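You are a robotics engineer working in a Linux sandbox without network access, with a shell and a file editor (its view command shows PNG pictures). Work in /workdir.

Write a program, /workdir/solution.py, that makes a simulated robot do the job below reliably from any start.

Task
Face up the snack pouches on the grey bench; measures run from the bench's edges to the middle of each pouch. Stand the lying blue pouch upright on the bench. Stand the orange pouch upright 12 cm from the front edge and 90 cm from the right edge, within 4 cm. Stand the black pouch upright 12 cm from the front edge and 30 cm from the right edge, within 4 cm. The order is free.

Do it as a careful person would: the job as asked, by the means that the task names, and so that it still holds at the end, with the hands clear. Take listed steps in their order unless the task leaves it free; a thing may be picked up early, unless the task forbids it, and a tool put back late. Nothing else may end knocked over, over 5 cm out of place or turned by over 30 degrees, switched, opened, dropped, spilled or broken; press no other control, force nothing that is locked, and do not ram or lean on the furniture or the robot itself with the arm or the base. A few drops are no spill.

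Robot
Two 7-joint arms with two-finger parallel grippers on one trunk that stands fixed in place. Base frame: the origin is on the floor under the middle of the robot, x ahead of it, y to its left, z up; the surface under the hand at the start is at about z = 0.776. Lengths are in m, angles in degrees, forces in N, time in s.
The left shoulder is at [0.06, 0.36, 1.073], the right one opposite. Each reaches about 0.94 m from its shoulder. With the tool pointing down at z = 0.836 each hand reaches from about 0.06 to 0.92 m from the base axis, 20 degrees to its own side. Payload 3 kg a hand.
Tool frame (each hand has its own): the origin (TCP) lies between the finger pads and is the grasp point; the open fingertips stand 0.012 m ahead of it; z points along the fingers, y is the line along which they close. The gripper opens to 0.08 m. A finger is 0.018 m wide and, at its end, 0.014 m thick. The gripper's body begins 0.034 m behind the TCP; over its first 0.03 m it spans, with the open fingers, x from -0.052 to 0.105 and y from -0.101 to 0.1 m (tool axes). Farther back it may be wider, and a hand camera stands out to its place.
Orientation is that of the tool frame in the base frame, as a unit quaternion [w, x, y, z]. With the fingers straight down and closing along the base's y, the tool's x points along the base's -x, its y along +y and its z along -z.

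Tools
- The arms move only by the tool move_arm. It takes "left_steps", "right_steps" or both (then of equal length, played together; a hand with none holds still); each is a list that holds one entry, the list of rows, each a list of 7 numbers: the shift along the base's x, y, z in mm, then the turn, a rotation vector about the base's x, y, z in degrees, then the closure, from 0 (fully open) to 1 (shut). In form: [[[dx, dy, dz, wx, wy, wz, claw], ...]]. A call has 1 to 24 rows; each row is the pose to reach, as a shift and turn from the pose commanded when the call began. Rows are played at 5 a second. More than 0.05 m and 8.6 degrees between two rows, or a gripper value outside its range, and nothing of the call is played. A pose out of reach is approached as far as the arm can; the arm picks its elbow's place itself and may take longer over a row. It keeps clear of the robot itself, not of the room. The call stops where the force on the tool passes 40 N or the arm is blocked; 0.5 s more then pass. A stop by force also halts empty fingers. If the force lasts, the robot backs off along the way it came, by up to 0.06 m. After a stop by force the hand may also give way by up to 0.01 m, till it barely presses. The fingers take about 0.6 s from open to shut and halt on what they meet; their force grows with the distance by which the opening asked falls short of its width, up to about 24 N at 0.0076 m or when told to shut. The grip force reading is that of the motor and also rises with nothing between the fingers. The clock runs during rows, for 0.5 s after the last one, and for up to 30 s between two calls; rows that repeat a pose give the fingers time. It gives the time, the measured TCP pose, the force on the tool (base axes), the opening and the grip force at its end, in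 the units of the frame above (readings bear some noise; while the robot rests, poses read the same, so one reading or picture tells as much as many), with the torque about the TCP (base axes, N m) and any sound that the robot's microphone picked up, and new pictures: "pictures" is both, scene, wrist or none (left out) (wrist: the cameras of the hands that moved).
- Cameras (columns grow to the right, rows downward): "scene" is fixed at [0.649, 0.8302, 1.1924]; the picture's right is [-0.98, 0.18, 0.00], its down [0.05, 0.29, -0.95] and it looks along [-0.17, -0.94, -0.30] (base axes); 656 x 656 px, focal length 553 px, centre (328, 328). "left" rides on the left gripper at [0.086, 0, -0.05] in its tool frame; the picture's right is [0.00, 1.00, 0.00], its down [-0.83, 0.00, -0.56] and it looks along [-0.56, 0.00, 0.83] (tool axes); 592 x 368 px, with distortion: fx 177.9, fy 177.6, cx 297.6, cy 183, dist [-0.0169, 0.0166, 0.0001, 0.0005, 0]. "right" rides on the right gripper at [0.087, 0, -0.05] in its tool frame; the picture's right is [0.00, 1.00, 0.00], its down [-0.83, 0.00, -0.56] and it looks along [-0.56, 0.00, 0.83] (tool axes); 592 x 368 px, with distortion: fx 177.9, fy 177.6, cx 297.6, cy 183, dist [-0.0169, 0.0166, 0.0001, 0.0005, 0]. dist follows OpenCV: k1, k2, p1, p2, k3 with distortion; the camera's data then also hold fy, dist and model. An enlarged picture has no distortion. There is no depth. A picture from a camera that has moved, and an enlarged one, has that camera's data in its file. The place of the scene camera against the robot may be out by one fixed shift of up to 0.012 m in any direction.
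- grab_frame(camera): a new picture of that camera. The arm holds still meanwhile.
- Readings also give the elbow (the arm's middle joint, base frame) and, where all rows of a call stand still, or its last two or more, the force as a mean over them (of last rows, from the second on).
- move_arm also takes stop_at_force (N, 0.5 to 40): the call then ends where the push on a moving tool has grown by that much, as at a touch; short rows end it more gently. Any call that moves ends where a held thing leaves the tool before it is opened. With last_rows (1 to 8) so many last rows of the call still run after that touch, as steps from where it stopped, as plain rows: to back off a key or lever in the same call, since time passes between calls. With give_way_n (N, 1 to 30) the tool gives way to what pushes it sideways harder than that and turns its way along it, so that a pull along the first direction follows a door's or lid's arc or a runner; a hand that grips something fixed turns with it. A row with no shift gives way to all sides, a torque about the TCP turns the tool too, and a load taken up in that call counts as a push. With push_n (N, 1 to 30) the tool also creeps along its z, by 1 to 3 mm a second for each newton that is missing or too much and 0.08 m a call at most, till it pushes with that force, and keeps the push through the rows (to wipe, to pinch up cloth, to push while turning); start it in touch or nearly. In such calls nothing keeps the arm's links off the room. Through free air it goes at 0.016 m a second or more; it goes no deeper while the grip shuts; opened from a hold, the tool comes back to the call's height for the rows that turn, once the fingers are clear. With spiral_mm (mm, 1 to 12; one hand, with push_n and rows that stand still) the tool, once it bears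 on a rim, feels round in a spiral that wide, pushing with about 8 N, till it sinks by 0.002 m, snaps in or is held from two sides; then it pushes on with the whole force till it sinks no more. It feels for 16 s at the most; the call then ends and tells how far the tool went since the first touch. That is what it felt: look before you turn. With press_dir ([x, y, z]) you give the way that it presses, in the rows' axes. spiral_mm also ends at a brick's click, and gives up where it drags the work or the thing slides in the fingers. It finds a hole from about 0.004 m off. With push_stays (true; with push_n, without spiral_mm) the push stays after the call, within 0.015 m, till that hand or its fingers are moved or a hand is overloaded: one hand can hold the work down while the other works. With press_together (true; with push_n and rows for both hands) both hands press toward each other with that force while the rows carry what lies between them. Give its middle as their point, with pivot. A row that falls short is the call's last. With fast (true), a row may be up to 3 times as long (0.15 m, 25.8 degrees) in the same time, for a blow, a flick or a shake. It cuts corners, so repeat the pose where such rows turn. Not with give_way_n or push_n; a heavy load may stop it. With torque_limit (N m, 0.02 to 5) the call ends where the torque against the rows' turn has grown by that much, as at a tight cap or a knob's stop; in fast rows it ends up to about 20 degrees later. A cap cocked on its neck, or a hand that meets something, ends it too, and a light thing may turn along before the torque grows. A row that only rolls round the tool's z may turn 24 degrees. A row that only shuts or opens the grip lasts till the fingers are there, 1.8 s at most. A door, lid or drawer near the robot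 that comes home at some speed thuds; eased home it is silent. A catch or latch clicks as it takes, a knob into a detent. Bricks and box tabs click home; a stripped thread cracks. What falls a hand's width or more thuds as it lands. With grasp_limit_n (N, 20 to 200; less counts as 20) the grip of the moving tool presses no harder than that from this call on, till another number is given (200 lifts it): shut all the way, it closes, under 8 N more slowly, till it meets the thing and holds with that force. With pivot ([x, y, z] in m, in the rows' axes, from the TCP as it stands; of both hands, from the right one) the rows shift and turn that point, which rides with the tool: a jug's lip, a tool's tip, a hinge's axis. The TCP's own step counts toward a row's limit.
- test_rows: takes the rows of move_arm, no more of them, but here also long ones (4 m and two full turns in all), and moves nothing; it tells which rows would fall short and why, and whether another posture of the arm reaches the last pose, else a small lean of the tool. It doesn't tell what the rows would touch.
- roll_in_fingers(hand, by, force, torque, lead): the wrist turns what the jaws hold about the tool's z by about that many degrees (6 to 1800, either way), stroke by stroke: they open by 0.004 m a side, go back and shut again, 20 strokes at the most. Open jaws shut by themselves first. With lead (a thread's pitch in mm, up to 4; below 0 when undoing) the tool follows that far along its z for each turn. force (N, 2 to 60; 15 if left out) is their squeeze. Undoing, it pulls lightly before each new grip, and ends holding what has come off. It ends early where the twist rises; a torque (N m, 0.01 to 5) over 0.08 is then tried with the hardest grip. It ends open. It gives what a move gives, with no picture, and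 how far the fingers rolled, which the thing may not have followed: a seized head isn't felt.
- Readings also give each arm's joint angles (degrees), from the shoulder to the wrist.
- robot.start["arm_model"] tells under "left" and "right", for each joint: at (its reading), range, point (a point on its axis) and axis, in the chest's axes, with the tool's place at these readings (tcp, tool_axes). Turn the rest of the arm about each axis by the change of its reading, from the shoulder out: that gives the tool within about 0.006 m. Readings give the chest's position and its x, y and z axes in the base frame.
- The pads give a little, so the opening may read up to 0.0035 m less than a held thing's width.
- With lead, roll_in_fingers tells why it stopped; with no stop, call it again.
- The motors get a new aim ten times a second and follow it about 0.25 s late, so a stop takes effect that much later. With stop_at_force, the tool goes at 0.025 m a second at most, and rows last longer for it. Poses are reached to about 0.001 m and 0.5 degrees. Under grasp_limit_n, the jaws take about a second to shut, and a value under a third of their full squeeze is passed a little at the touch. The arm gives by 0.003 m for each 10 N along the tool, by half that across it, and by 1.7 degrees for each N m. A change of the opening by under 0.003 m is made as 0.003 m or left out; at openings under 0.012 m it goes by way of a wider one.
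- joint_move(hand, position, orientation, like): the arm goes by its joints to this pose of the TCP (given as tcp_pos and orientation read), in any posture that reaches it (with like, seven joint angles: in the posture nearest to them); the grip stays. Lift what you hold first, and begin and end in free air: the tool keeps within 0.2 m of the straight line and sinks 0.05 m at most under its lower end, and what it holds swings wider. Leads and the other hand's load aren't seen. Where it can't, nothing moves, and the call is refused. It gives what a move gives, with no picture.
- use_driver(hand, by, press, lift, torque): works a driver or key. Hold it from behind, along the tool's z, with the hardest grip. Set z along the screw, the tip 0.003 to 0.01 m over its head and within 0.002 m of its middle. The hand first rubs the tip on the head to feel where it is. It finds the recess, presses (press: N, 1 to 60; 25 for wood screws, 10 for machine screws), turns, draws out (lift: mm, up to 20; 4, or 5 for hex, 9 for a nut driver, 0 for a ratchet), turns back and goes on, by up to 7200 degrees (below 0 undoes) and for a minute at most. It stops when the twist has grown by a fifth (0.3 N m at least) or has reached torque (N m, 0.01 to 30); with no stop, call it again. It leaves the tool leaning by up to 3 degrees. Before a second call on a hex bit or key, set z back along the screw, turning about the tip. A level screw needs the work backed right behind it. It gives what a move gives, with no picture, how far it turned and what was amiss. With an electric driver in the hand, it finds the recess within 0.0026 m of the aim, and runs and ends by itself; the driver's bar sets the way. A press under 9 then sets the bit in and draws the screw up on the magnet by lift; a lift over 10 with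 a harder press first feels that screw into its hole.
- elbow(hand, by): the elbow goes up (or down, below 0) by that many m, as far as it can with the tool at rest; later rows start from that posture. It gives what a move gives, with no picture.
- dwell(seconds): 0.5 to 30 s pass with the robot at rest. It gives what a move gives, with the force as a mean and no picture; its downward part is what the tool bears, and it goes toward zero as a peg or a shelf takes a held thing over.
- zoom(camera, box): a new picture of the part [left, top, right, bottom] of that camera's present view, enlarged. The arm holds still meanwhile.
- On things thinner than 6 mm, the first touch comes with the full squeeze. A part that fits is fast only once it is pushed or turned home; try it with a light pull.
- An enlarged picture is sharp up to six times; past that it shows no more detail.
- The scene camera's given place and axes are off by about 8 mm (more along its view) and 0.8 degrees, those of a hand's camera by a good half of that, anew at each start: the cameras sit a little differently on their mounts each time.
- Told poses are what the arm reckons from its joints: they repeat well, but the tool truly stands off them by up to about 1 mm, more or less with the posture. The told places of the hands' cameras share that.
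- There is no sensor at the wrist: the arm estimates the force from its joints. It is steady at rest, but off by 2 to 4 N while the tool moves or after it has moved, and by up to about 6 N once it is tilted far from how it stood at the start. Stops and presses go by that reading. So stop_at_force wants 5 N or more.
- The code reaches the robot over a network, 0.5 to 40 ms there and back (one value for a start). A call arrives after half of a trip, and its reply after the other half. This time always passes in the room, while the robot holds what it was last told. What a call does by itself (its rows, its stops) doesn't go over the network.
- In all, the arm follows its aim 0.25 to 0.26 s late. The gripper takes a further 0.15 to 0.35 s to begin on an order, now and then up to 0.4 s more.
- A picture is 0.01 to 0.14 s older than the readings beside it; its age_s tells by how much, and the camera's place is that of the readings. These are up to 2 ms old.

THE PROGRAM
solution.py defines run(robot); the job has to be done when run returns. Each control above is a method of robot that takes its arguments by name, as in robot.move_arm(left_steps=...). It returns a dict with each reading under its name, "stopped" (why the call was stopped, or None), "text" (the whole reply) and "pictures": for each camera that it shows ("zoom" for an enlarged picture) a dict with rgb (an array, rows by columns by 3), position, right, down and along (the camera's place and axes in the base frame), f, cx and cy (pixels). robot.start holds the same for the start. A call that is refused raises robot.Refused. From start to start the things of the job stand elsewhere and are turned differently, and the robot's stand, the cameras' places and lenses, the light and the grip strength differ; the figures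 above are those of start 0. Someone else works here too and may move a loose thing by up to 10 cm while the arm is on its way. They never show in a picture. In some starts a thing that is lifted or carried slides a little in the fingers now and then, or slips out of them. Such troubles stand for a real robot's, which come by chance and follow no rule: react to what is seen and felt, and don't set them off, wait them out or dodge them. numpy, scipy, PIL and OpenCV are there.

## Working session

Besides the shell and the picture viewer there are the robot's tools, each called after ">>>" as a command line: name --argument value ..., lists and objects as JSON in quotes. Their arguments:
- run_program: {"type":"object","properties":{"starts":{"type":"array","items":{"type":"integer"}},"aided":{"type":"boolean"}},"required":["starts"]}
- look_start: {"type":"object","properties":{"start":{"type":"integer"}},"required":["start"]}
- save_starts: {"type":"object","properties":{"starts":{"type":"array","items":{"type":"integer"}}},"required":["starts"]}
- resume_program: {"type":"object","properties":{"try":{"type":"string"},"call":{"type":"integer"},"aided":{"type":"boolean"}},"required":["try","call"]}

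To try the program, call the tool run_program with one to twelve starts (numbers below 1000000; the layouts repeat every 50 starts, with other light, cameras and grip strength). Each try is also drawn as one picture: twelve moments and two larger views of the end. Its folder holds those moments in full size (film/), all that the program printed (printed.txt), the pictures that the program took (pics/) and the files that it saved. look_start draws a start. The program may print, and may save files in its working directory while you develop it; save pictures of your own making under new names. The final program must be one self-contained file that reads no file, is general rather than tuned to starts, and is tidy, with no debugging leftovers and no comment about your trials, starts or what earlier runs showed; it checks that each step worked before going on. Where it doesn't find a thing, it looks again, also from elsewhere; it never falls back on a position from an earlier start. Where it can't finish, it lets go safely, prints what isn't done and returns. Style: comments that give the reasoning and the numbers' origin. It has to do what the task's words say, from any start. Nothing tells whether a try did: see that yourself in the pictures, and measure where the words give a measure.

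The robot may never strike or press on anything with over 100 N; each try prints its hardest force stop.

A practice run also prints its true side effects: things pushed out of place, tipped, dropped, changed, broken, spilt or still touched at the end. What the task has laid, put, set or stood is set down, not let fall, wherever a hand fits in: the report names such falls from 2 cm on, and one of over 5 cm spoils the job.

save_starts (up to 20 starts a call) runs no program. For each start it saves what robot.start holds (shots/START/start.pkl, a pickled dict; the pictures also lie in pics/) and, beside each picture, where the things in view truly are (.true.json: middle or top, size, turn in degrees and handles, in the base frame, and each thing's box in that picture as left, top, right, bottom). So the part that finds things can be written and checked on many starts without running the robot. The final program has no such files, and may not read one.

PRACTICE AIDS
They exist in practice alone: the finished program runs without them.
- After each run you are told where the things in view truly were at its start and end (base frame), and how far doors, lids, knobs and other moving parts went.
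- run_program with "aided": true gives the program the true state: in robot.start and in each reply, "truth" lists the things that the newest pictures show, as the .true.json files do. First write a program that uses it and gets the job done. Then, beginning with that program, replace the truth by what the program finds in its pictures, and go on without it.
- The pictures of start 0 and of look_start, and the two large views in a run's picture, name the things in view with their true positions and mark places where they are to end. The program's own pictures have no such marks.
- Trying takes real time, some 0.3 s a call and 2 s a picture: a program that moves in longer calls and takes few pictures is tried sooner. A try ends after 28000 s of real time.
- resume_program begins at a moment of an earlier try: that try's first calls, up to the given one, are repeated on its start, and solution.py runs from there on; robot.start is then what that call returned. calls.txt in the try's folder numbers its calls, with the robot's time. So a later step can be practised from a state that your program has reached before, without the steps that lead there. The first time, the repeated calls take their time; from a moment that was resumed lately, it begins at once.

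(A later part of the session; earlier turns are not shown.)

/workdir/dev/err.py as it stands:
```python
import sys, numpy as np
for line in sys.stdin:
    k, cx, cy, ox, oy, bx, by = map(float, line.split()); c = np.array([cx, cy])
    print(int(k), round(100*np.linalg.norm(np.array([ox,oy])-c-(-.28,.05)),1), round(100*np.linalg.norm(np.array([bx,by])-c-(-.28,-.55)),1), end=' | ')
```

>>> run_program --starts '[141,142,143,144,145,146,147,148,149,150,151,152]'

```text
start 141: the program ran to its end; ended at 186 s after 100 calls; force stops 0; side effects: none; picture: runs/104_start141/film.png
truly, at the start (base frame, m): aloo sev pouch middle [0.599, -0.02, 0.814], turned -90.0 degrees; filling bench top [0.8, 0.26, 0.776], turned -90.0 degrees; ratlami sev pouch middle [0.652, 0.265, 0.917], turned -91.0 degrees; pudina mix pouch middle [0.786, -0.311, 0.917], turned -171.0 degrees; lid middle [0.725, 0.465, 0.835], turned -88.0 degrees; vanilla round pack middle [0.52, 0.55, 0.798], turned -90.0 degrees; food box middle [0.725, 0.465, 0.806], turned -88.0 degrees
truly, at the end (base frame, m): aloo sev pouch middle [0.649, 0.002, 0.916]; filling bench top [0.8, 0.26, 0.776], turned -90.0 degrees; ratlami sev pouch middle [0.518, 0.31, 0.917]; pudina mix pouch middle [0.513, -0.297, 0.917]
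truly, parts that move: print key slides from 0 (shut) to 3 (open) mm: -0 at the start, -0 to -0 on the way, -0 at the end
Done: the orange pouch is standing, 11.9 cm from the front edge and 90.0 cm from the right edge.
Done: the blue pouch is standing, 25.5 cm from the front edge and 59.9 cm from the right edge.
Done: the black pouch is standing, 12.2 cm from the front edge and 30.1 cm from the right edge.

start 142: the program ran to its end; ended at 233 s after 122 calls; force stops 0; side effects: none; picture: runs/104_start142/film.png
truly, at the start (base frame, m): aloo sev pouch middle [0.599, 0.03, 0.814], turned -90.0 degrees; filling bench top [0.8, 0.31, 0.776], turned -90.0 degrees; ratlami sev pouch middle [0.664, 0.259, 0.917], turned 61.0 degrees; pudina mix pouch middle [0.782, -0.39, 0.917], turned -54.0 degrees; lid middle [0.725, 0.515, 0.835], turned -88.0 degrees; food box middle [0.725, 0.515, 0.806], turned -88.0 degrees; vanilla round pack middle [0.52, 0.6, 0.798], turned -90.0 degrees
truly, at the end (base frame, m): aloo sev pouch middle [0.654, 0.063, 0.916]; filling bench top [0.8, 0.31, 0.776], turned -90.0 degrees; ratlami sev pouch middle [0.522, 0.365, 0.917]; pudina mix pouch middle [0.514, -0.234, 0.917]
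truly, parts that move: scanner clear key slides from 0 (shut) to 3 (open) mm: -0 at the start, -0 to -0 on the way, -0 at the end
Looking again: the blue pouch is not where it lay
Done: the orange pouch is standing, 12.3 cm from the front edge and 89.9 cm from the right edge.
Done: the blue pouch is standing, 25.9 cm from the front edge and 59.7 cm from the right edge.
Done: the black pouch is standing, 11.9 cm from the front edge and 30.3 cm from the right edge.

start 143: the program ran to its end; ended at 214 s after 112 calls; force stops 0; side effects: none; picture: runs/104_start143/film.png
truly, at the start (base frame, m): aloo sev pouch middle [0.599, 0.03, 0.814], turned -90.0 degrees; filling bench top [0.8, 0.31, 0.776], turned -90.0 degrees; ratlami sev pouch middle [0.656, 0.292, 0.917], turned 126.0 degrees; pudina mix pouch middle [0.793, -0.257, 0.917], turned -16.0 degrees; lid middle [0.725, 0.515, 0.835], turned -88.0 degrees
truly, at the end (base frame, m): aloo sev pouch middle [0.652, 0.068, 0.916]; filling bench top [0.8, 0.31, 0.776], turned -90.0 degrees; ratlami sev pouch middle [0.518, 0.356, 0.917]; pudina mix pouch middle [0.514, -0.235, 0.917]
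truly, parts that move: print key slides from 0 (shut) to 3 (open) mm: -0 at the start, -0 to -0 on the way, -0 at the end; scanner clear key slides from 0 (shut) to 3 (open) mm: -0 at the start, -0 to -0 on the way, -0 at the end
Looking again: the blue pouch is not where it lay
Done: the orange pouch is standing, 11.9 cm from the front edge and 89.1 cm from the right edge.
Done: the blue pouch is standing, 25.5 cm from the front edge and 60.3 cm from the right edge.
Done: the black pouch is standing, 11.9 cm from the front edge and 29.9 cm from the right edge.

start 144: the program ran to its end; ended at 198 s after 107 calls; force stops 0; side effects: none; picture: runs/104_start144/film.png
truly, at the start (base frame, m): aloo sev pouch middle [0.599, 0.03, 0.814], turned -90.0 degrees; ratlami sev pouch middle [0.747, 0.277, 0.917], turned -180.0 degrees; pudina mix pouch middle [0.766, -0.2, 0.917], turned 131.0 degrees; lid middle [0.725, 0.515, 0.835], turned -88.0 degrees; food box middle [0.725, 0.515, 0.806], turned -88.0 degrees; vanilla round pack middle [0.52, 0.6, 0.798], turned -90.0 degrees
truly, at the end (base frame, m): aloo sev pouch middle [0.652, 0.055, 0.916]; filling bench top [0.8, 0.31, 0.776], turned -90.0 degrees; ratlami sev pouch middle [0.524, 0.373, 0.917]; pudina mix pouch middle [0.518, -0.211, 0.917]
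truly, parts that move: scanner clear key slides from 0 (shut) to 3 (open) mm: -0 at the start, -0 to -0 on the way, -0 at the end; print key slides from 0 (shut) to 3 (open) mm: -0 at the start, -0 to -0 on the way, -0 at the end
Done: the orange pouch is standing, 12.0 cm from the front edge and 90.0 cm from the right edge.
Done: the blue pouch is standing, 25.9 cm from the front edge and 57.9 cm from the right edge.
Done: the black pouch is standing, 12.5 cm from the front edge and 31.1 cm from the right edge.

start 145: the program ran to its end; ended at 285 s after 152 calls; force stops 0; side effects: none; picture: runs/104_start145/film.png
truly, at the start (base frame, m): aloo sev pouch middle [0.599, -0.02, 0.814], turned -90.0 degrees; filling bench top [0.8, 0.26, 0.776], turned -90.0 degrees; ratlami sev pouch middle [0.656, 0.238, 0.917], turned 137.0 degrees; pudina mix pouch middle [0.771, -0.404, 0.917], turned 82.0 degrees; lid middle [0.725, 0.465, 0.835], turned -88.0 degrees
truly, at the end (base frame, m): aloo sev pouch middle [0.647, 0.023, 0.916]; filling bench top [0.8, 0.26, 0.776], turned -90.0 degrees; ratlami sev pouch middle [0.519, 0.311, 0.917]; pudina mix pouch middle [0.51, -0.283, 0.917]
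truly, parts that move: print key slides from 0 (shut) to 3 (open) mm: -0 at the start, -0 to -0 on the way, -0 at the end; scanner clear key slides from 0 (shut) to 3 (open) mm: -0 at the start, -0 to -0 on the way, -0 at the end
Looking again: the blue pouch is not where it lay
Done: the orange pouch is standing, 11.7 cm from the front edge and 89.3 cm from the right edge.
Done: the blue pouch is standing, 24.7 cm from the front edge and 60.7 cm from the right edge.
Done: the black pouch is standing, 11.3 cm from the front edge and 30.1 cm from the right edge.

start 146: the program ran to its end; ended at 196 s after 105 calls; force stops 0; side effects: none; picture: runs/104_start146/film.png
truly, at the start (base frame, m): aloo sev pouch middle [0.549, 0.03, 0.814], turned -90.0 degrees; filling bench top [0.75, 0.31, 0.776], turned -90.0 degrees; ratlami sev pouch middle [0.633, 0.303, 0.917], turned -111.0 degrees; pudina mix pouch middle [0.724, -0.387, 0.917], turned -44.0 degrees; lid middle [0.675, 0.515, 0.835], turned -88.0 degrees; food box middle [0.675, 0.515, 0.806], turned -88.0 degrees
truly, at the end (base frame, m): aloo sev pouch middle [0.595, 0.058, 0.916]; filling bench top [0.75, 0.31, 0.776], turned -90.0 degrees; ratlami sev pouch middle [0.468, 0.367, 0.917]; pudina mix pouch middle [0.462, -0.246, 0.917]
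truly, parts that move: print key slides from 0 (shut) to 3 (open) mm: -0 at the start, -0 to -0 on the way, -0 at the end; scanner clear key slides from 0 (shut) to 3 (open) mm: -0 at the start, -0 to -0 on the way, -0 at the end
Done: the orange pouch is standing, 12.3 cm from the front edge and 90.0 cm from the right edge.
Done: the blue pouch is standing, 24.9 cm from the front edge and 59.5 cm from the right edge.
Done: the black pouch is standing, 12.5 cm from the front edge and 28.8 cm from the right edge.

start 147: the program ran to its end; ended at 194 s after 100 calls; force stops 0; side effects: none; picture: runs/104_start147/film.png
truly, at the start (base frame, m): aloo sev pouch middle [0.549, 0.08, 0.814], turned -90.0 degrees; filling bench top [0.75, 0.36, 0.776], turned -90.0 degrees; ratlami sev pouch middle [0.617, 0.291, 0.917], turned -150.0 degrees; pudina mix pouch middle [0.731, -0.351, 0.917], turned 172.0 degrees; lid middle [0.675, 0.565, 0.835], turned -88.0 degrees; food box middle [0.675, 0.565, 0.806], turned -88.0 degrees
truly, at the end (base frame, m): aloo sev pouch middle [0.597, 0.113, 0.916]; filling bench top [0.75, 0.36, 0.776], turned -90.0 degrees; ratlami sev pouch middle [0.471, 0.41, 0.917]; pudina mix pouch middle [0.464, -0.18, 0.917]
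truly, parts that move: scanner clear key slides from 0 (shut) to 3 (open) mm: -0 at the start, -0 to -0 on the way, -0 at the end
Done: the orange pouch is standing, 11.8 cm from the front edge and 89.7 cm from the right edge.
Done: the blue pouch is standing, 24.7 cm from the front edge and 59.9 cm from the right edge.
Done: the black pouch is standing, 11.6 cm from the front edge and 30.7 cm from the right edge.

start 148: the program ran to its end; ended at 197 s after 103 calls; force stops 0; side effects: none; picture: runs/104_start148/film.png
truly, at the start (base frame, m): aloo sev pouch middle [0.599, 0.08, 0.814], turned -90.0 degrees; filling bench top [0.8, 0.36, 0.776], turned -90.0 degrees; ratlami sev pouch middle [0.714, 0.24, 0.917], turned -171.0 degrees; pudina mix pouch middle [0.764, -0.204, 0.917], turned 67.0 degrees; lid middle [0.725, 0.565, 0.835], turned -88.0 degrees; food box middle [0.725, 0.565, 0.806], turned -88.0 degrees; vanilla round pack middle [0.52, 0.65, 0.798], turned -90.0 degrees
truly, at the end (base frame, m): aloo sev pouch middle [0.654, 0.094, 0.916]; filling bench top [0.8, 0.36, 0.776], turned -90.0 degrees; ratlami sev pouch middle [0.523, 0.425, 0.917]; pudina mix pouch middle [0.512, -0.185, 0.917]
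Done: the orange pouch is standing, 12.6 cm from the front edge and 91.2 cm from the right edge.
Done: the blue pouch is standing, 26.1 cm from the front edge and 57.8 cm from the right edge.
Done: the black pouch is standing, 12.1 cm from the front edge and 29.9 cm from the right edge.

start 149: the program ran to its end; ended at 190 s after 110 calls; force stops 0; side effects: none; picture: runs/104_start149/film.png
truly, at the start (base frame, m): aloo sev pouch middle [0.649, 0.08, 0.814], turned -90.0 degrees; filling bench top [0.85, 0.36, 0.776], turned -90.0 degrees; ratlami sev pouch middle [0.844, 0.335, 0.917], turned 133.0 degrees; pudina mix pouch middle [0.835, -0.375, 0.917], turned -161.0 degrees
truly, at the end (base frame, m): aloo sev pouch middle [0.7, 0.073, 0.916]; filling bench top [0.85, 0.36, 0.776], turned -90.0 degrees; ratlami sev pouch middle [0.574, 0.404, 0.917]; pudina mix pouch middle [0.563, -0.189, 0.917]
truly, parts that move: print key slides from 0 (shut) to 3 (open) mm: -0 at the start, -0 to -0 on the way, -0 at the end; label printer lid turns from 0 (shut) to 105 (open) degrees: -0 at the start, -0 to -0 on the way, -0 at the end
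Done: the orange pouch is standing, 13.2 cm from the front edge and 89.3 cm from the right edge.
Done: the blue pouch is standing, 25.7 cm from the front edge and 56.4 cm from the right edge.
Done: the black pouch is standing, 12.1 cm from the front edge and 30.3 cm from the right edge.

start 150: the program ran to its end; ended at 201 s after 105 calls; force stops 0; side effects: none; picture: runs/104_start150/film.png
truly, at the start (base frame, m): aloo sev pouch middle [0.599, -0.02, 0.814], turned -90.0 degrees; filling bench top [0.8, 0.26, 0.776], turned -90.0 degrees; ratlami sev pouch middle [0.755, 0.176, 0.917], turned -165.0 degrees; pudina mix pouch middle [0.758, -0.374, 0.917], turned 61.0 degrees; lid middle [0.725, 0.465, 0.835], turned -88.0 degrees; food box middle [0.725, 0.465, 0.806], turned -88.0 degrees; vanilla round pack middle [0.52, 0.55, 0.798], turned -90.0 degrees
truly, at the end (base frame, m): aloo sev pouch middle [0.607, 0.0, 0.916]; filling bench top [0.8, 0.26, 0.776], turned -90.0 degrees; ratlami sev pouch middle [0.52, 0.318, 0.917]; pudina mix pouch middle [0.517, -0.287, 0.917]
Done: the orange pouch is standing, 12.5 cm from the front edge and 90.2 cm from the right edge.
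Done: the blue pouch is standing, 20.8 cm from the front edge and 58.3 cm from the right edge.
Done: the black pouch is standing, 11.9 cm from the front edge and 29.4 cm from the right edge.

start 151: the program ran to its end; ended at 198 s after 107 calls; force stops 0; side effects: none; picture: runs/104_start151/film.png
truly, at the start (base frame, m): aloo sev pouch middle [0.649, 0.03, 0.814], turned -90.0 degrees; filling bench top [0.85, 0.31, 0.776], turned -90.0 degrees; ratlami sev pouch middle [0.754, 0.221, 0.917], turned -20.0 degrees; pudina mix pouch middle [0.815, -0.437, 0.917], turned -47.0 degrees
truly, at the end (base frame, m): aloo sev pouch middle [0.703, 0.054, 0.916]; filling bench top [0.85, 0.31, 0.776], turned -90.0 degrees; ratlami sev pouch middle [0.571, 0.375, 0.917]; pudina mix pouch middle [0.564, -0.236, 0.917]
Done: the orange pouch is standing, 12.6 cm from the front edge and 90.6 cm from the right edge.
Done: the blue pouch is standing, 26.3 cm from the front edge and 58.7 cm from the right edge.
Done: the black pouch is standing, 12.1 cm from the front edge and 29.7 cm from the right edge.

start 152: the program ran to its end; ended at 188 s after 103 calls; force stops 0; side effects: none; picture: runs/104_start152/film.png
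truly, at the start (base frame, m): aloo sev pouch middle [0.549, 0.08, 0.814], turned -90.0 degrees; filling bench top [0.75, 0.36, 0.776], turned -90.0 degrees; ratlami sev pouch middle [0.713, 0.31, 0.917], turned 178.0 degrees; pudina mix pouch middle [0.727, -0.144, 0.917], turned 19.0 degrees; lid middle [0.675, 0.565, 0.835], turned -88.0 degrees; vanilla round pack middle [0.47, 0.65, 0.798], turned -90.0 degrees; food box middle [0.675, 0.565, 0.806], turned -88.0 degrees
truly, at the end (base frame, m): aloo sev pouch middle [0.599, 0.09, 0.916]; filling bench top [0.75, 0.36, 0.776], turned -90.0 degrees; ratlami sev pouch middle [0.469, 0.416, 0.917]; pudina mix pouch middle [0.462, -0.185, 0.917]
truly, parts that move: print key slides from 0 (shut) to 3 (open) mm: -0 at the start, -0 to -0 on the way, -0 at the end
Done: the orange pouch is standing, 11.9 cm from the front edge and 91.2 cm from the right edge.
Done: the blue pouch is standing, 25.3 cm from the front edge and 57.9 cm from the right edge.
Done: the black pouch is standing, 11.7 cm from the front edge and 30.1 cm from the right edge.
```

```bash
cd /workdir && python3 dev/err.py <<'E'
141 .8 .26 .518 .31 .513 -.297
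142 .8 .31 .522 .365 .514 -.234
143 .8 .31 .518 .356 .514 -.235
144 .8 .31 .524 .373 .518 -.211
145 .8 .26 .519 .311 .51 -.283
146 .75 .31 .468 .367 .462 -.246
147 .75 .36 .471 .41 .464 -.18
148 .8 .36 .523 .425 .512 -.185
149 .85 .36 .574 .404 .563 -.189
150 .8 .26 .52 .318 .517 -.287
151 .85 .31 .571 .375 .564 -.236
152 .75 .36 .469 .416 .462 -.185
E
echo; python3 dev/err.py <<'E'
130 .8 .31 .522 .363 .512 -.232
131 .8 .31 .52 .354 .513 -.243
132 .8 .31 .52 .372 .517 -.237
133 .8 .31 .518 .355 .515 -.245
134 .8 .26 .517 .327 .514 -.276
135 .85 .31 .57 .366 .565 -.237
136 .85 .31 .572 .358 .565 -.234
137 .75 .26 .471 .315 .464 -.293
138 .75 .26 .468 .32 .463 -.267
139 .85 .36 .566 .41 .563 -.184
140 .8 .26 .511 .308 .509 -.296
E
python3 - <<'E'
from PIL import Image
W=Image.new('RGB',(1280,1200))
for i,n in enumerate((145,144)):
    W.paste(Image.open(f'/workdir/runs/104_start{n}/film.png').crop((0,0,1280,600)),(0,600*i))
W.save('/workdir/dev/v.png')
E
```

```text
141 0.2 1.0 | 142 0.5 0.8 | 143 0.4 0.8 | 144 1.4 2.9 | 145 0.1 1.2 | 146 0.7 1.0 | 147 0.1 1.2 | 148 1.5 0.9 | 149 0.7 0.7 | 150 0.8 0.4 | 151 1.5 0.7 | 152 0.6 0.9 | 
130 0.4 1.1 | 131 0.6 0.8 | 132 1.2 0.4 | 133 0.5 0.7 | 134 1.7 1.5 | 135 0.6 0.6 | 136 0.3 0.8 | 137 0.5 0.7 | 138 1.0 2.4 | 139 0.4 0.9 | 140 0.9 1.3 | 
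```

View /workdir/dev/v.png

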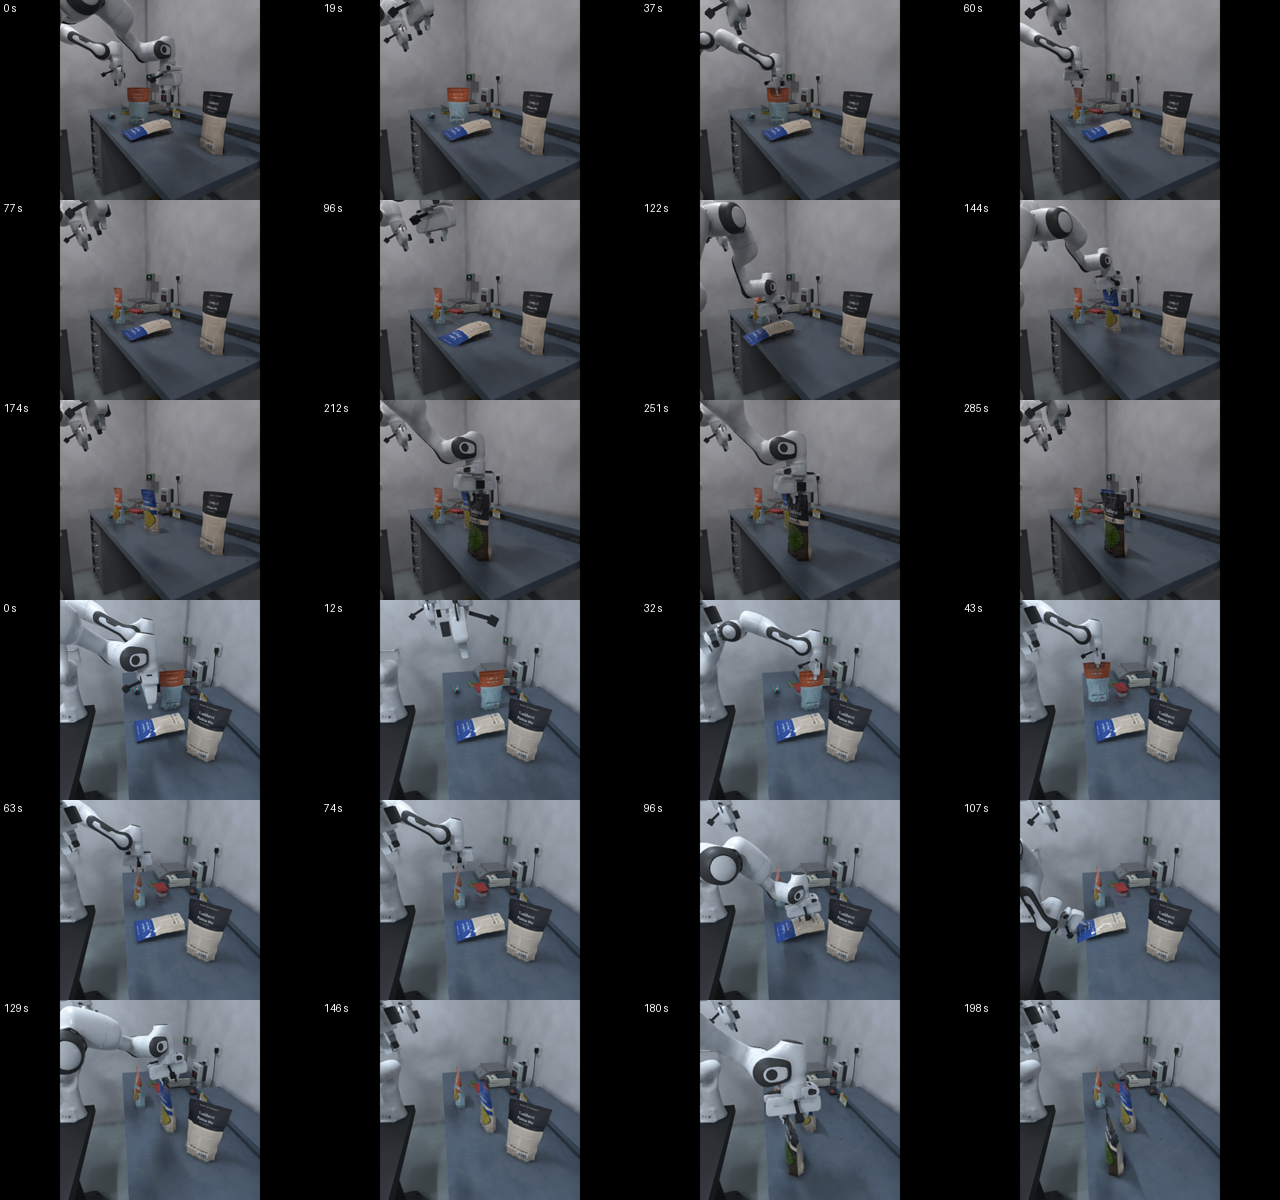

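>>> run_program --starts '[153,154,155,156,157,158,159,160,161,162,163,179]'

```text
start 153: the program ran to its end; ended at 226 s after 123 calls; force stops 0; side effects: none; picture: runs/105_start153/film.png
truly, at the start (base frame, m): aloo sev pouch middle [0.649, 0.03, 0.814], turned -90.0 degrees; filling bench top [0.85, 0.31, 0.776], turned -90.0 degrees; ratlami sev pouch middle [0.788, 0.256, 0.917], turned -55.0 degrees; pudina mix pouch middle [0.828, -0.233, 0.917], turned -131.0 degrees; lid middle [0.775, 0.515, 0.835], turned -88.0 degrees; food box middle [0.775, 0.515, 0.806], turned -88.0 degrees; vanilla round pack middle [0.57, 0.6, 0.798], turned -90.0 degrees
truly, at the end (base frame, m): aloo sev pouch middle [0.692, 0.066, 0.916]; filling bench top [0.85, 0.31, 0.776], turned -90.0 degrees; ratlami sev pouch middle [0.567, 0.354, 0.917]; pudina mix pouch middle [0.563, -0.227, 0.917]
truly, parts that move: print key slides from 0 (shut) to 3 (open) mm: -0 at the start, -0 to -0 on the way, -0 at the end
Looking again: the blue pouch is not where it lay
Done: the orange pouch is standing, 12.2 cm from the front edge and 88.7 cm from the right edge.
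Done: the blue pouch is standing, 24.5 cm from the front edge and 60.3 cm from the right edge.
Done: the black pouch is standing, 12.1 cm from the front edge and 30.1 cm from the right edge.

start 154: the program ran to its end; ended at 230 s after 117 calls; force stops 0; side effects: none; picture: runs/105_start154/film.png
truly, at the start (base frame, m): aloo sev pouch middle [0.549, 0.03, 0.814], turned -90.0 degrees; filling bench top [0.75, 0.31, 0.776], turned -90.0 degrees; ratlami sev pouch middle [0.707, 0.305, 0.917], turned -170.0 degrees; pudina mix pouch middle [0.727, -0.357, 0.917], turned 53.0 degrees; lid middle [0.675, 0.515, 0.835], turned -88.0 degrees; food box middle [0.675, 0.515, 0.806], turned -88.0 degrees; vanilla round pack middle [0.47, 0.6, 0.798], turned -90.0 degrees; print key middle [0.81, 0.635, 0.866], slid to -0.0 (shut 0.0, open 0.003)
truly, at the end (base frame, m): aloo sev pouch middle [0.593, 0.083, 0.915]; filling bench top [0.75, 0.31, 0.776], turned -90.0 degrees; ratlami sev pouch middle [0.468, 0.361, 0.917]; pudina mix pouch middle [0.464, -0.237, 0.917]
truly, parts that move: print key slides from 0 (shut) to 3 (open) mm: -0 at the start, -0 to -0 on the way, -0 at the end; scanner clear key slides from 0 (shut) to 3 (open) mm: -0 at the start, -0 to -0 on the way, -0 at the end
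Looking again: the blue pouch is not where it lay
Done: the orange pouch is standing, 11.7 cm from the front edge and 89.3 cm from the right edge.
Done: the blue pouch is standing, 24.0 cm from the front edge and 61.6 cm from the right edge.
Done: the black pouch is standing, 11.7 cm from the front edge and 29.0 cm from the right edge.

start 155: the program ran to its end; ended at 196 s after 106 calls; force stops 0; side effects: none; picture: runs/105_start155/film.png
truly, at the start (base frame, m): aloo sev pouch middle [0.599, -0.02, 0.814], turned -90.0 degrees; filling bench top [0.8, 0.26, 0.776], turned -90.0 degrees; ratlami sev pouch middle [0.664, 0.248, 0.917], turned 148.0 degrees; pudina mix pouch middle [0.775, -0.49, 0.917], turned -18.0 degrees
truly, at the end (base frame, m): aloo sev pouch middle [0.663, 0.017, 0.916]; filling bench top [0.8, 0.26, 0.776], turned -90.0 degrees; ratlami sev pouch middle [0.517, 0.313, 0.917]; pudina mix pouch middle [0.514, -0.284, 0.917]
truly, parts that move: print key slides from 0 (shut) to 3 (open) mm: -0 at the start, -0 to -0 on the way, -0 at the end
Done: the orange pouch is standing, 12.0 cm from the front edge and 89.4 cm from the right edge.
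Done: the blue pouch is standing, 27.0 cm from the front edge and 60.1 cm from the right edge.
Done: the black pouch is standing, 12.5 cm from the front edge and 29.7 cm from the right edge.

start 156: the program ran to its end; ended at 211 s after 109 calls; force stops 0; side effects: none; picture: runs/105_start156/film.png
truly, at the start (base frame, m): aloo sev pouch middle [0.599, 0.03, 0.814], turned -90.0 degrees; filling bench top [0.8, 0.31, 0.776], turned -90.0 degrees; ratlami sev pouch middle [0.755, 0.234, 0.917], turned -149.0 degrees; pudina mix pouch middle [0.781, -0.369, 0.917], turned 144.0 degrees; lid middle [0.725, 0.515, 0.835], turned -88.0 degrees; food box middle [0.725, 0.515, 0.806], turned -88.0 degrees; vanilla round pack middle [0.52, 0.6, 0.798], turned -90.0 degrees
truly, at the end (base frame, m): aloo sev pouch middle [0.651, 0.073, 0.916]; filling bench top [0.8, 0.31, 0.776], turned -90.0 degrees; ratlami sev pouch middle [0.518, 0.372, 0.917]; pudina mix pouch middle [0.514, -0.232, 0.917]
truly, parts that move: print key slides from 0 (shut) to 3 (open) mm: -0 at the start, -0 to -0 on the way, -0 at the end
Done: the orange pouch is standing, 12.5 cm from the front edge and 90.8 cm from the right edge.
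Done: the blue pouch is standing, 25.3 cm from the front edge and 61.1 cm from the right edge.
Done: the black pouch is standing, 11.8 cm from the front edge and 30.7 cm from the right edge.

start 157: the program ran to its end; ended at 197 s after 112 calls; force stops 0; side effects: none; picture: runs/105_start157/film.png
truly, at the start (base frame, m): aloo sev pouch middle [0.649, 0.03, 0.814], turned -90.0 degrees; filling bench top [0.85, 0.31, 0.776], turned -90.0 degrees; ratlami sev pouch middle [0.713, 0.32, 0.917], turned 162.0 degrees; pudina mix pouch middle [0.825, -0.381, 0.917], turned 44.0 degrees; lid middle [0.775, 0.515, 0.835], turned -88.0 degrees
truly, at the end (base frame, m): aloo sev pouch middle [0.707, 0.051, 0.916]; filling bench top [0.85, 0.31, 0.776], turned -90.0 degrees; ratlami sev pouch middle [0.57, 0.358, 0.917]; pudina mix pouch middle [0.565, -0.243, 0.917]
truly, parts that move: print key slides from 0 (shut) to 3 (open) mm: -0 at the start, -0 to -0 on the way, -0 at the end
Done: the orange pouch is standing, 12.3 cm from the front edge and 89.1 cm from the right edge.
Done: the blue pouch is standing, 26.1 cm from the front edge and 58.6 cm from the right edge.
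Done: the black pouch is standing, 11.9 cm from the front edge and 28.8 cm from the right edge.

start 158: the program ran to its end; ended at 204 s after 109 calls; force stops 0; side effects: none; picture: runs/105_start158/film.png
truly, at the start (base frame, m): aloo sev pouch middle [0.549, 0.03, 0.814], turned -90.0 degrees; filling bench top [0.75, 0.31, 0.776], turned -90.0 degrees; ratlami sev pouch middle [0.725, 0.265, 0.917], turned 172.0 degrees; pudina mix pouch middle [0.708, -0.386, 0.917], turned 161.0 degrees; lid middle [0.675, 0.515, 0.835], turned -88.0 degrees; food box middle [0.675, 0.515, 0.806], turned -88.0 degrees; vanilla round pack middle [0.47, 0.6, 0.798], turned -90.0 degrees
truly, at the end (base frame, m): aloo sev pouch middle [0.605, 0.052, 0.916]; filling bench top [0.75, 0.31, 0.776], turned -90.0 degrees; ratlami sev pouch middle [0.47, 0.361, 0.917]; pudina mix pouch middle [0.466, -0.244, 0.917]
truly, parts that move: print key slides from 0 (shut) to 3 (open) mm: -0 at the start, -0 to -0 on the way, -0 at the end
Done: the orange pouch is standing, 13.2 cm from the front edge and 89.8 cm from the right edge.
Done: the blue pouch is standing, 26.5 cm from the front edge and 58.5 cm from the right edge.
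Done: the black pouch is standing, 12.1 cm from the front edge and 29.0 cm from the right edge.

start 159: the program ran to its end; ended at 199 s after 110 calls; force stops 0; side effects: none; picture: runs/105_start159/film.png
truly, at the start (base frame, m): aloo sev pouch middle [0.649, 0.08, 0.814], turned -90.0 degrees; filling bench top [0.85, 0.36, 0.776], turned -90.0 degrees; ratlami sev pouch middle [0.755, 0.377, 0.917], turned -175.0 degrees; pudina mix pouch middle [0.843, -0.354, 0.917], turned -143.0 degrees
truly, at the end (base frame, m): aloo sev pouch middle [0.704, 0.077, 0.916]; filling bench top [0.85, 0.36, 0.776], turned -90.0 degrees; ratlami sev pouch middle [0.57, 0.418, 0.917]; pudina mix pouch middle [0.56, -0.192, 0.917]
Done: the orange pouch is standing, 11.9 cm from the front edge and 90.0 cm from the right edge.
Done: the blue pouch is standing, 25.5 cm from the front edge and 55.8 cm from the right edge.
Done: the black pouch is standing, 11.5 cm from the front edge and 28.8 cm from the right edge.

start 160: the program ran to its end; ended at 216 s after 117 calls; force stops 0; side effects: none; picture: runs/105_start160/film.png
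truly, at the start (base frame, m): aloo sev pouch middle [0.599, 0.08, 0.814], turned -90.0 degrees; ratlami sev pouch middle [0.77, 0.36, 0.917], turned -62.0 degrees; pudina mix pouch middle [0.776, -0.321, 0.917], turned -65.0 degrees; lid middle [0.725, 0.565, 0.835], turned -88.0 degrees; food box middle [0.725, 0.565, 0.806], turned -88.0 degrees
truly, at the end (base frame, m): aloo sev pouch middle [0.653, 0.103, 0.916]; filling bench top [0.8, 0.36, 0.776], turned -90.0 degrees; ratlami sev pouch middle [0.522, 0.4, 0.917]; pudina mix pouch middle [0.518, -0.196, 0.917]
truly, parts that move: scanner clear key slides from 0 (shut) to 3 (open) mm: -0 at the start, -0 to -0 on the way, -0 at the end; print key slides from 0 (shut) to 3 (open) mm: -0 at the start, -0 to -0 on the way, -0 at the end; label printer lid turns from 0 (shut) to 105 (open) degrees: -0 at the start, -0 to -0 on the way, -0 at the end
Looking again: the blue pouch is not where it lay
Done: the orange pouch is standing, 11.8 cm from the front edge and 88.9 cm from the right edge.
Done: the blue pouch is standing, 25.3 cm from the front edge and 58.5 cm from the right edge.
Done: the black pouch is standing, 11.9 cm from the front edge and 28.4 cm from the right edge.

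start 161: the program ran to its end; ended at 217 s after 119 calls; force stops 0; side effects: none; picture: runs/105_start161/film.png
truly, at the start (base frame, m): aloo sev pouch middle [0.649, 0.08, 0.814], turned -90.0 degrees; filling bench top [0.85, 0.36, 0.776], turned -90.0 degrees; ratlami sev pouch middle [0.713, 0.393, 0.917], turned 169.0 degrees; pudina mix pouch middle [0.836, -0.302, 0.917], turned 25.0 degrees
truly, at the end (base frame, m): aloo sev pouch middle [0.661, 0.052, 0.916]; filling bench top [0.85, 0.36, 0.776], turned -90.0 degrees; ratlami sev pouch middle [0.567, 0.41, 0.917]; pudina mix pouch middle [0.562, -0.194, 0.917]
Done: the orange pouch is standing, 11.9 cm from the front edge and 88.5 cm from the right edge.
Done: the blue pouch is standing, 21.4 cm from the front edge and 53.7 cm from the right edge.
Done: the black pouch is standing, 12.4 cm from the front edge and 28.9 cm from the right edge.

start 162: the program ran to its end; ended at 202 s after 102 calls; force stops 0; side effects: none; picture: runs/105_start162/film.png
truly, at the start (base frame, m): aloo sev pouch middle [0.549, 0.08, 0.814], turned -90.0 degrees; ratlami sev pouch middle [0.682, 0.306, 0.917], turned 88.0 degrees; pudina mix pouch middle [0.72, -0.399, 0.917], turned 100.0 degrees; lid middle [0.675, 0.565, 0.835], turned -88.0 degrees; food box middle [0.675, 0.565, 0.806], turned -88.0 degrees
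truly, at the end (base frame, m): aloo sev pouch middle [0.603, 0.105, 0.916]; filling bench top [0.75, 0.36, 0.776], turned -90.0 degrees; ratlami sev pouch middle [0.468, 0.419, 0.917]; pudina mix pouch middle [0.462, -0.188, 0.917]
truly, parts that move: print key slides from 0 (shut) to 3 (open) mm: -0 at the start, -0 to -0 on the way, -0 at the end
Done: the orange pouch is standing, 12.4 cm from the front edge and 91.2 cm from the right edge.
Done: the blue pouch is standing, 25.7 cm from the front edge and 59.5 cm from the right edge.
Done: the black pouch is standing, 11.7 cm from the front edge and 29.9 cm from the right edge.

start 163: the program ran to its end; ended at 197 s after 105 calls; force stops 0; side effects: none; picture: runs/105_start163/film.png
truly, at the start (base frame, m): aloo sev pouch middle [0.599, 0.03, 0.814], turned -90.0 degrees; filling bench top [0.8, 0.31, 0.776], turned -90.0 degrees; ratlami sev pouch middle [0.742, 0.29, 0.917], turned -130.0 degrees; pudina mix pouch middle [0.763, -0.235, 0.917], turned 155.0 degrees; lid middle [0.725, 0.515, 0.835], turned -88.0 degrees
truly, at the end (base frame, m): aloo sev pouch middle [0.649, 0.052, 0.916]; filling bench top [0.8, 0.31, 0.776], turned -90.0 degrees; ratlami sev pouch middle [0.518, 0.378, 0.917]; pudina mix pouch middle [0.512, -0.22, 0.917]
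truly, parts that move: print key slides from 0 (shut) to 3 (open) mm: -0 at the start, -0 to -0 on the way, -0 at the end
Done: the orange pouch is standing, 12.0 cm from the front edge and 91.0 cm from the right edge.
Done: the blue pouch is standing, 25.3 cm from the front edge and 58.1 cm from the right edge.
Done: the black pouch is standing, 11.7 cm from the front edge and 31.1 cm from the right edge.

start 179: the program ran to its end; ended at 191 s after 106 calls; force stops 0; side effects: none; picture: runs/105_start179/film.png
truly, at the start (base frame, m): aloo sev pouch middle [0.599, -0.02, 0.814], turned -90.0 degrees; filling bench top [0.8, 0.26, 0.776], turned -90.0 degrees; ratlami sev pouch middle [0.673, 0.31, 0.917], turned -179.0 degrees; pudina mix pouch middle [0.787, -0.32, 0.917], turned 166.0 degrees; lid middle [0.725, 0.465, 0.835], turned -88.0 degrees; food box middle [0.725, 0.465, 0.806], turned -88.0 degrees; vanilla round pack middle [0.52, 0.55, 0.798], turned -90.0 degrees
truly, at the end (base frame, m): aloo sev pouch middle [0.656, 0.007, 0.916]; filling bench top [0.8, 0.26, 0.776], turned -90.0 degrees; ratlami sev pouch middle [0.519, 0.323, 0.917]; pudina mix pouch middle [0.513, -0.26, 0.917]
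truly, parts that move: print key slides from 0 (shut) to 3 (open) mm: -0 at the start, -0 to -0 on the way, -0 at the end; scanner clear key slides from 0 (shut) to 3 (open) mm: -0 at the start, -0 to -0 on the way, -0 at the end
Done: the orange pouch is standing, 13.0 cm from the front edge and 90.0 cm from the right edge.
Done: the blue pouch is standing, 26.7 cm from the front edge and 58.3 cm from the right edge.
Done: the black pouch is standing, 12.5 cm from the front edge and 31.7 cm from the right edge.
```

```bash
cd /workdir && python3 dev/err.py <<'E'
153 .85 .31 .567 .354 .563 -.227
154 .75 .31 .468 .361 .464 -.237
155 .8 .26 .517 .313 .514 -.284
156 .8 .31 .518 .372 .514 -.232
157 .85 .31 .57 .358 .565 -.243
158 .75 .31 .47 .361 .466 -.244
159 .85 .36 .57 .418 .56 -.192
160 .8 .36 .522 .4 .518 -.196
161 .85 .36 .567 .41 .562 -.194
162 .75 .36 .468 .419 .462 -.188
163 .8 .31 .518 .378 .512 -.22
179 .8 .26 .519 .323 .513 -.26
E
echo; cmp solution.py dev/main.py && cmp solution.py runs/105_start179/solution.py && echo same; grep -n -E "open\(|pickle|truth|import " solution.py; python3 - <<'E'
from PIL import Image
W=Image.new('RGB',(1280,1200))
for i,n in enumerate(('105_start161','104_start150')):
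    W.paste(Image.open(f'/workdir/runs/{n}/film.png').crop((0,0,1280,600)),(0,600*i))
W.save('/workdir/dev/v.png')
E
for d in runs/104_start* runs/105_start*; do echo -n "$(basename $d):$(awk '{t=$2} NR>1 && $4=="move_arm" && t-p>5.2 && t-p<5.5 && q>1.4 && q<1.9 {n++} {q=t-p; p=t} END{print n+0}' $d/calls.txt) "; done
```

```text
153 0.7 1.5 | 154 0.2 0.7 | 155 0.4 0.8 | 156 1.2 1.0 | 157 0.2 0.6 | 158 0.1 0.6 | 159 0.8 1.0 | 160 1.0 0.6 | 161 0.3 0.9 | 162 0.9 0.8 | 163 1.8 2.2 | 179 1.3 3.1 | 
same
11:import itertools
12:from collections import Counter
13:from dataclasses import dataclass, replace
14:from functools import lru_cache, partial
16:import cv2
17:import numpy as np
18:from scipy.linalg import null_space
19:from scipy.ndimage import gaussian_filter
20:from scipy.spatial import cKDTree
21:from scipy.spatial.transform import Rotation
104_start141:3 104_start142:3 104_start143:3 104_start144:3 104_start145:3 104_start146:2 104_start147:2 104_start148:2 104_start149:2 104_start150:3 104_start151:3 104_start152:0 105_start153:4 105_start154:4 105_start155:3 105_start156:0 105_start157:1 105_start158:4 105_start159:3 105_start160:4 105_start161:4 105_start162:3 105_start163:1 105_start179:2 
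```

View /workdir/dev/v.png

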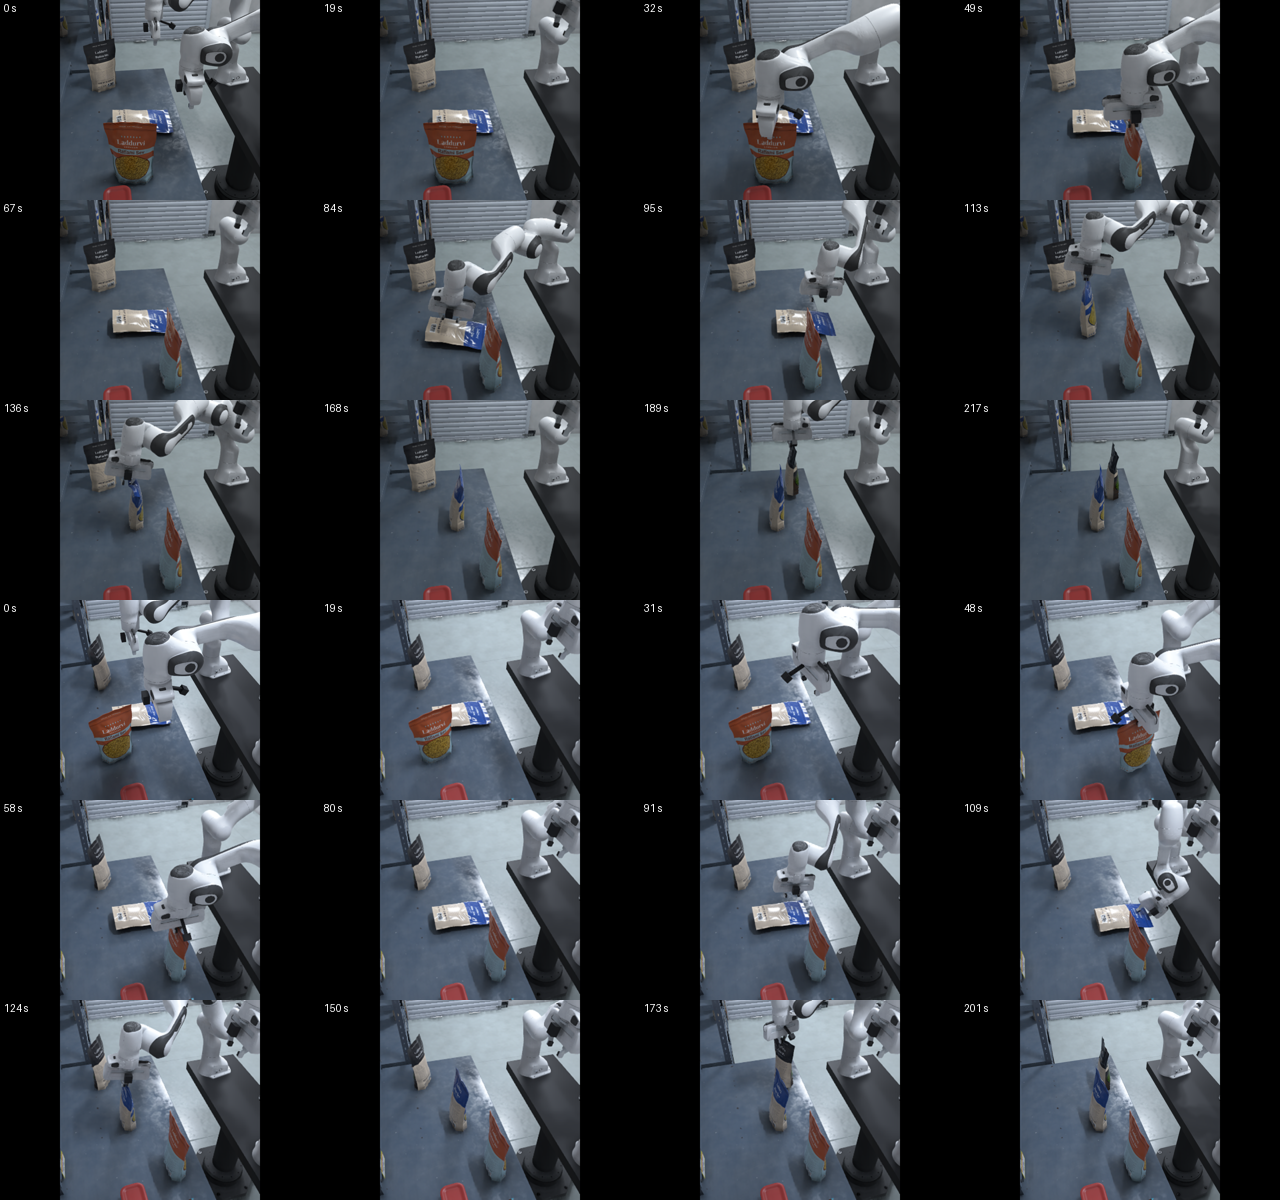

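```bash
cd /workdir && python3 - <<'E'
import glob
for d in sorted(glob.glob('runs/104_start*')+glob.glob('runs/105_start*')):
    L=[l.split() for l in open(d+'/calls.txt')]; t=[float(l[1]) for l in L]; k=[l[3] for l in L]
    tests=[i for i in range(3,len(L)-3) if k[i-2:i+3]==['move_arm','move_arm','grab_frame','move_arm','grab_frame'] and 1.4<t[i+1]-t[i]<2.1 and t[i-1]-t[i-3]>7]
    again=[round(t[i]) for i in tests if k[i+3:i+9]==['move_arm']*6]
    print(d[-3:], 'releases', len(tests), 're-pinch at', again, 'setbacks', open(d+'/printed.txt').read().count('Looking again'), end=' | ')
E
echo; sed -n 58,92p runs/105_start161/calls.txt | paste - - - - -
```

```text
141 releases 2 re-pinch at [] setbacks 0 | 142 releases 2 re-pinch at [] setbacks 1 | 143 releases 3 re-pinch at [] setbacks 1 | 144 releases 2 re-pinch at [] setbacks 0 | 145 releases 3 re-pinch at [] setbacks 1 | 146 releases 2 re-pinch at [] setbacks 0 | 147 releases 2 re-pinch at [] setbacks 0 | 148 releases 2 re-pinch at [] setbacks 0 | 149 releases 2 re-pinch at [] setbacks 0 | 150 releases 2 re-pinch at [] setbacks 0 | 151 releases 2 re-pinch at [] setbacks 0 | 152 releases 1 re-pinch at [] setbacks 0 | 153 releases 3 re-pinch at [] setbacks 1 | 154 releases 2 re-pinch at [] setbacks 1 | 155 releases 2 re-pinch at [] setbacks 0 | 156 releases 3 re-pinch at [] setbacks 0 | 157 releases 1 re-pinch at [] setbacks 0 | 158 releases 3 re-pinch at [] setbacks 0 | 159 releases 2 re-pinch at [] setbacks 0 | 160 releases 3 re-pinch at [] setbacks 1 | 161 releases 3 re-pinch at [127] setbacks 0 | 162 releases 3 re-pinch at [] setbacks 0 | 163 releases 3 re-pinch at [] setbacks 0 | 179 releases 3 re-pinch at [] setbacks 0 | 
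58 108.5 s move_arm	59 109.3 s move_arm	60 110.0 s move_arm	61 110.8 s move_arm	62 111.5 s move_arm
63 112.2 s move_arm	64 112.9 s move_arm	65 113.7 s move_arm	66 114.8 s move_arm	67 116.3 s move_arm
68 121.7 s move_arm	69 126.6 s move_arm	70 126.6 s grab_frame	71 128.3 s move_arm	72 128.3 s grab_frame
73 134.1 s move_arm	74 135.8 s move_arm	75 137.0 s move_arm	76 137.7 s move_arm	77 138.8 s move_arm
78 140.4 s move_arm	79 145.8 s move_arm	80 151.1 s move_arm	81 155.3 s move_arm	82 155.3 s grab_frame
83 157.2 s move_arm	84 157.2 s grab_frame	85 162.8 s move_arm	86 162.9 s grab_frame	87 163.1 s grab_frame
88 167.7 s test_rows	89 167.8 s test_rows	90 167.8 s test_rows	91 167.8 s test_rows	92 171.9 s move_arm
```

```bash
cd /workdir && python3 - <<'E'
import glob
for d in sorted(glob.glob('runs/104_start*')+glob.glob('runs/105_start*')):
    L=[l.split() for l in open(d+'/calls.txt')]; t=[float(l[1]) for l in L]; k=[l[3] for l in L]
    tests=[i for i in range(5,len(L)-3) if k[i-5:i+3]==['move_arm']*5+['grab_frame','move_arm','grab_frame'] and 1.2<t[i+1]-t[i]<2.3 and t[i-1]-t[i-5]>10]
    again=[round(t[i]) for i in tests if k[i+3:i+9]==['move_arm']*6]
    print(d[-3:], len(tests), again, end=' | ')
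E
cmp solution.py dev/main.py && echo final-installed
```

```text
141 3 [] | 142 3 [] | 143 3 [] | 144 3 [] | 145 4 [] | 146 3 [] | 147 3 [] | 148 3 [] | 149 3 [] | 150 3 [] | 151 3 [] | 152 3 [] | 153 3 [] | 154 3 [] | 155 3 [] | 156 3 [] | 157 3 [] | 158 3 [] | 159 3 [] | 160 3 [] | 161 4 [127] | 162 3 [] | 163 3 [] | 179 3 [] | final-installed
```

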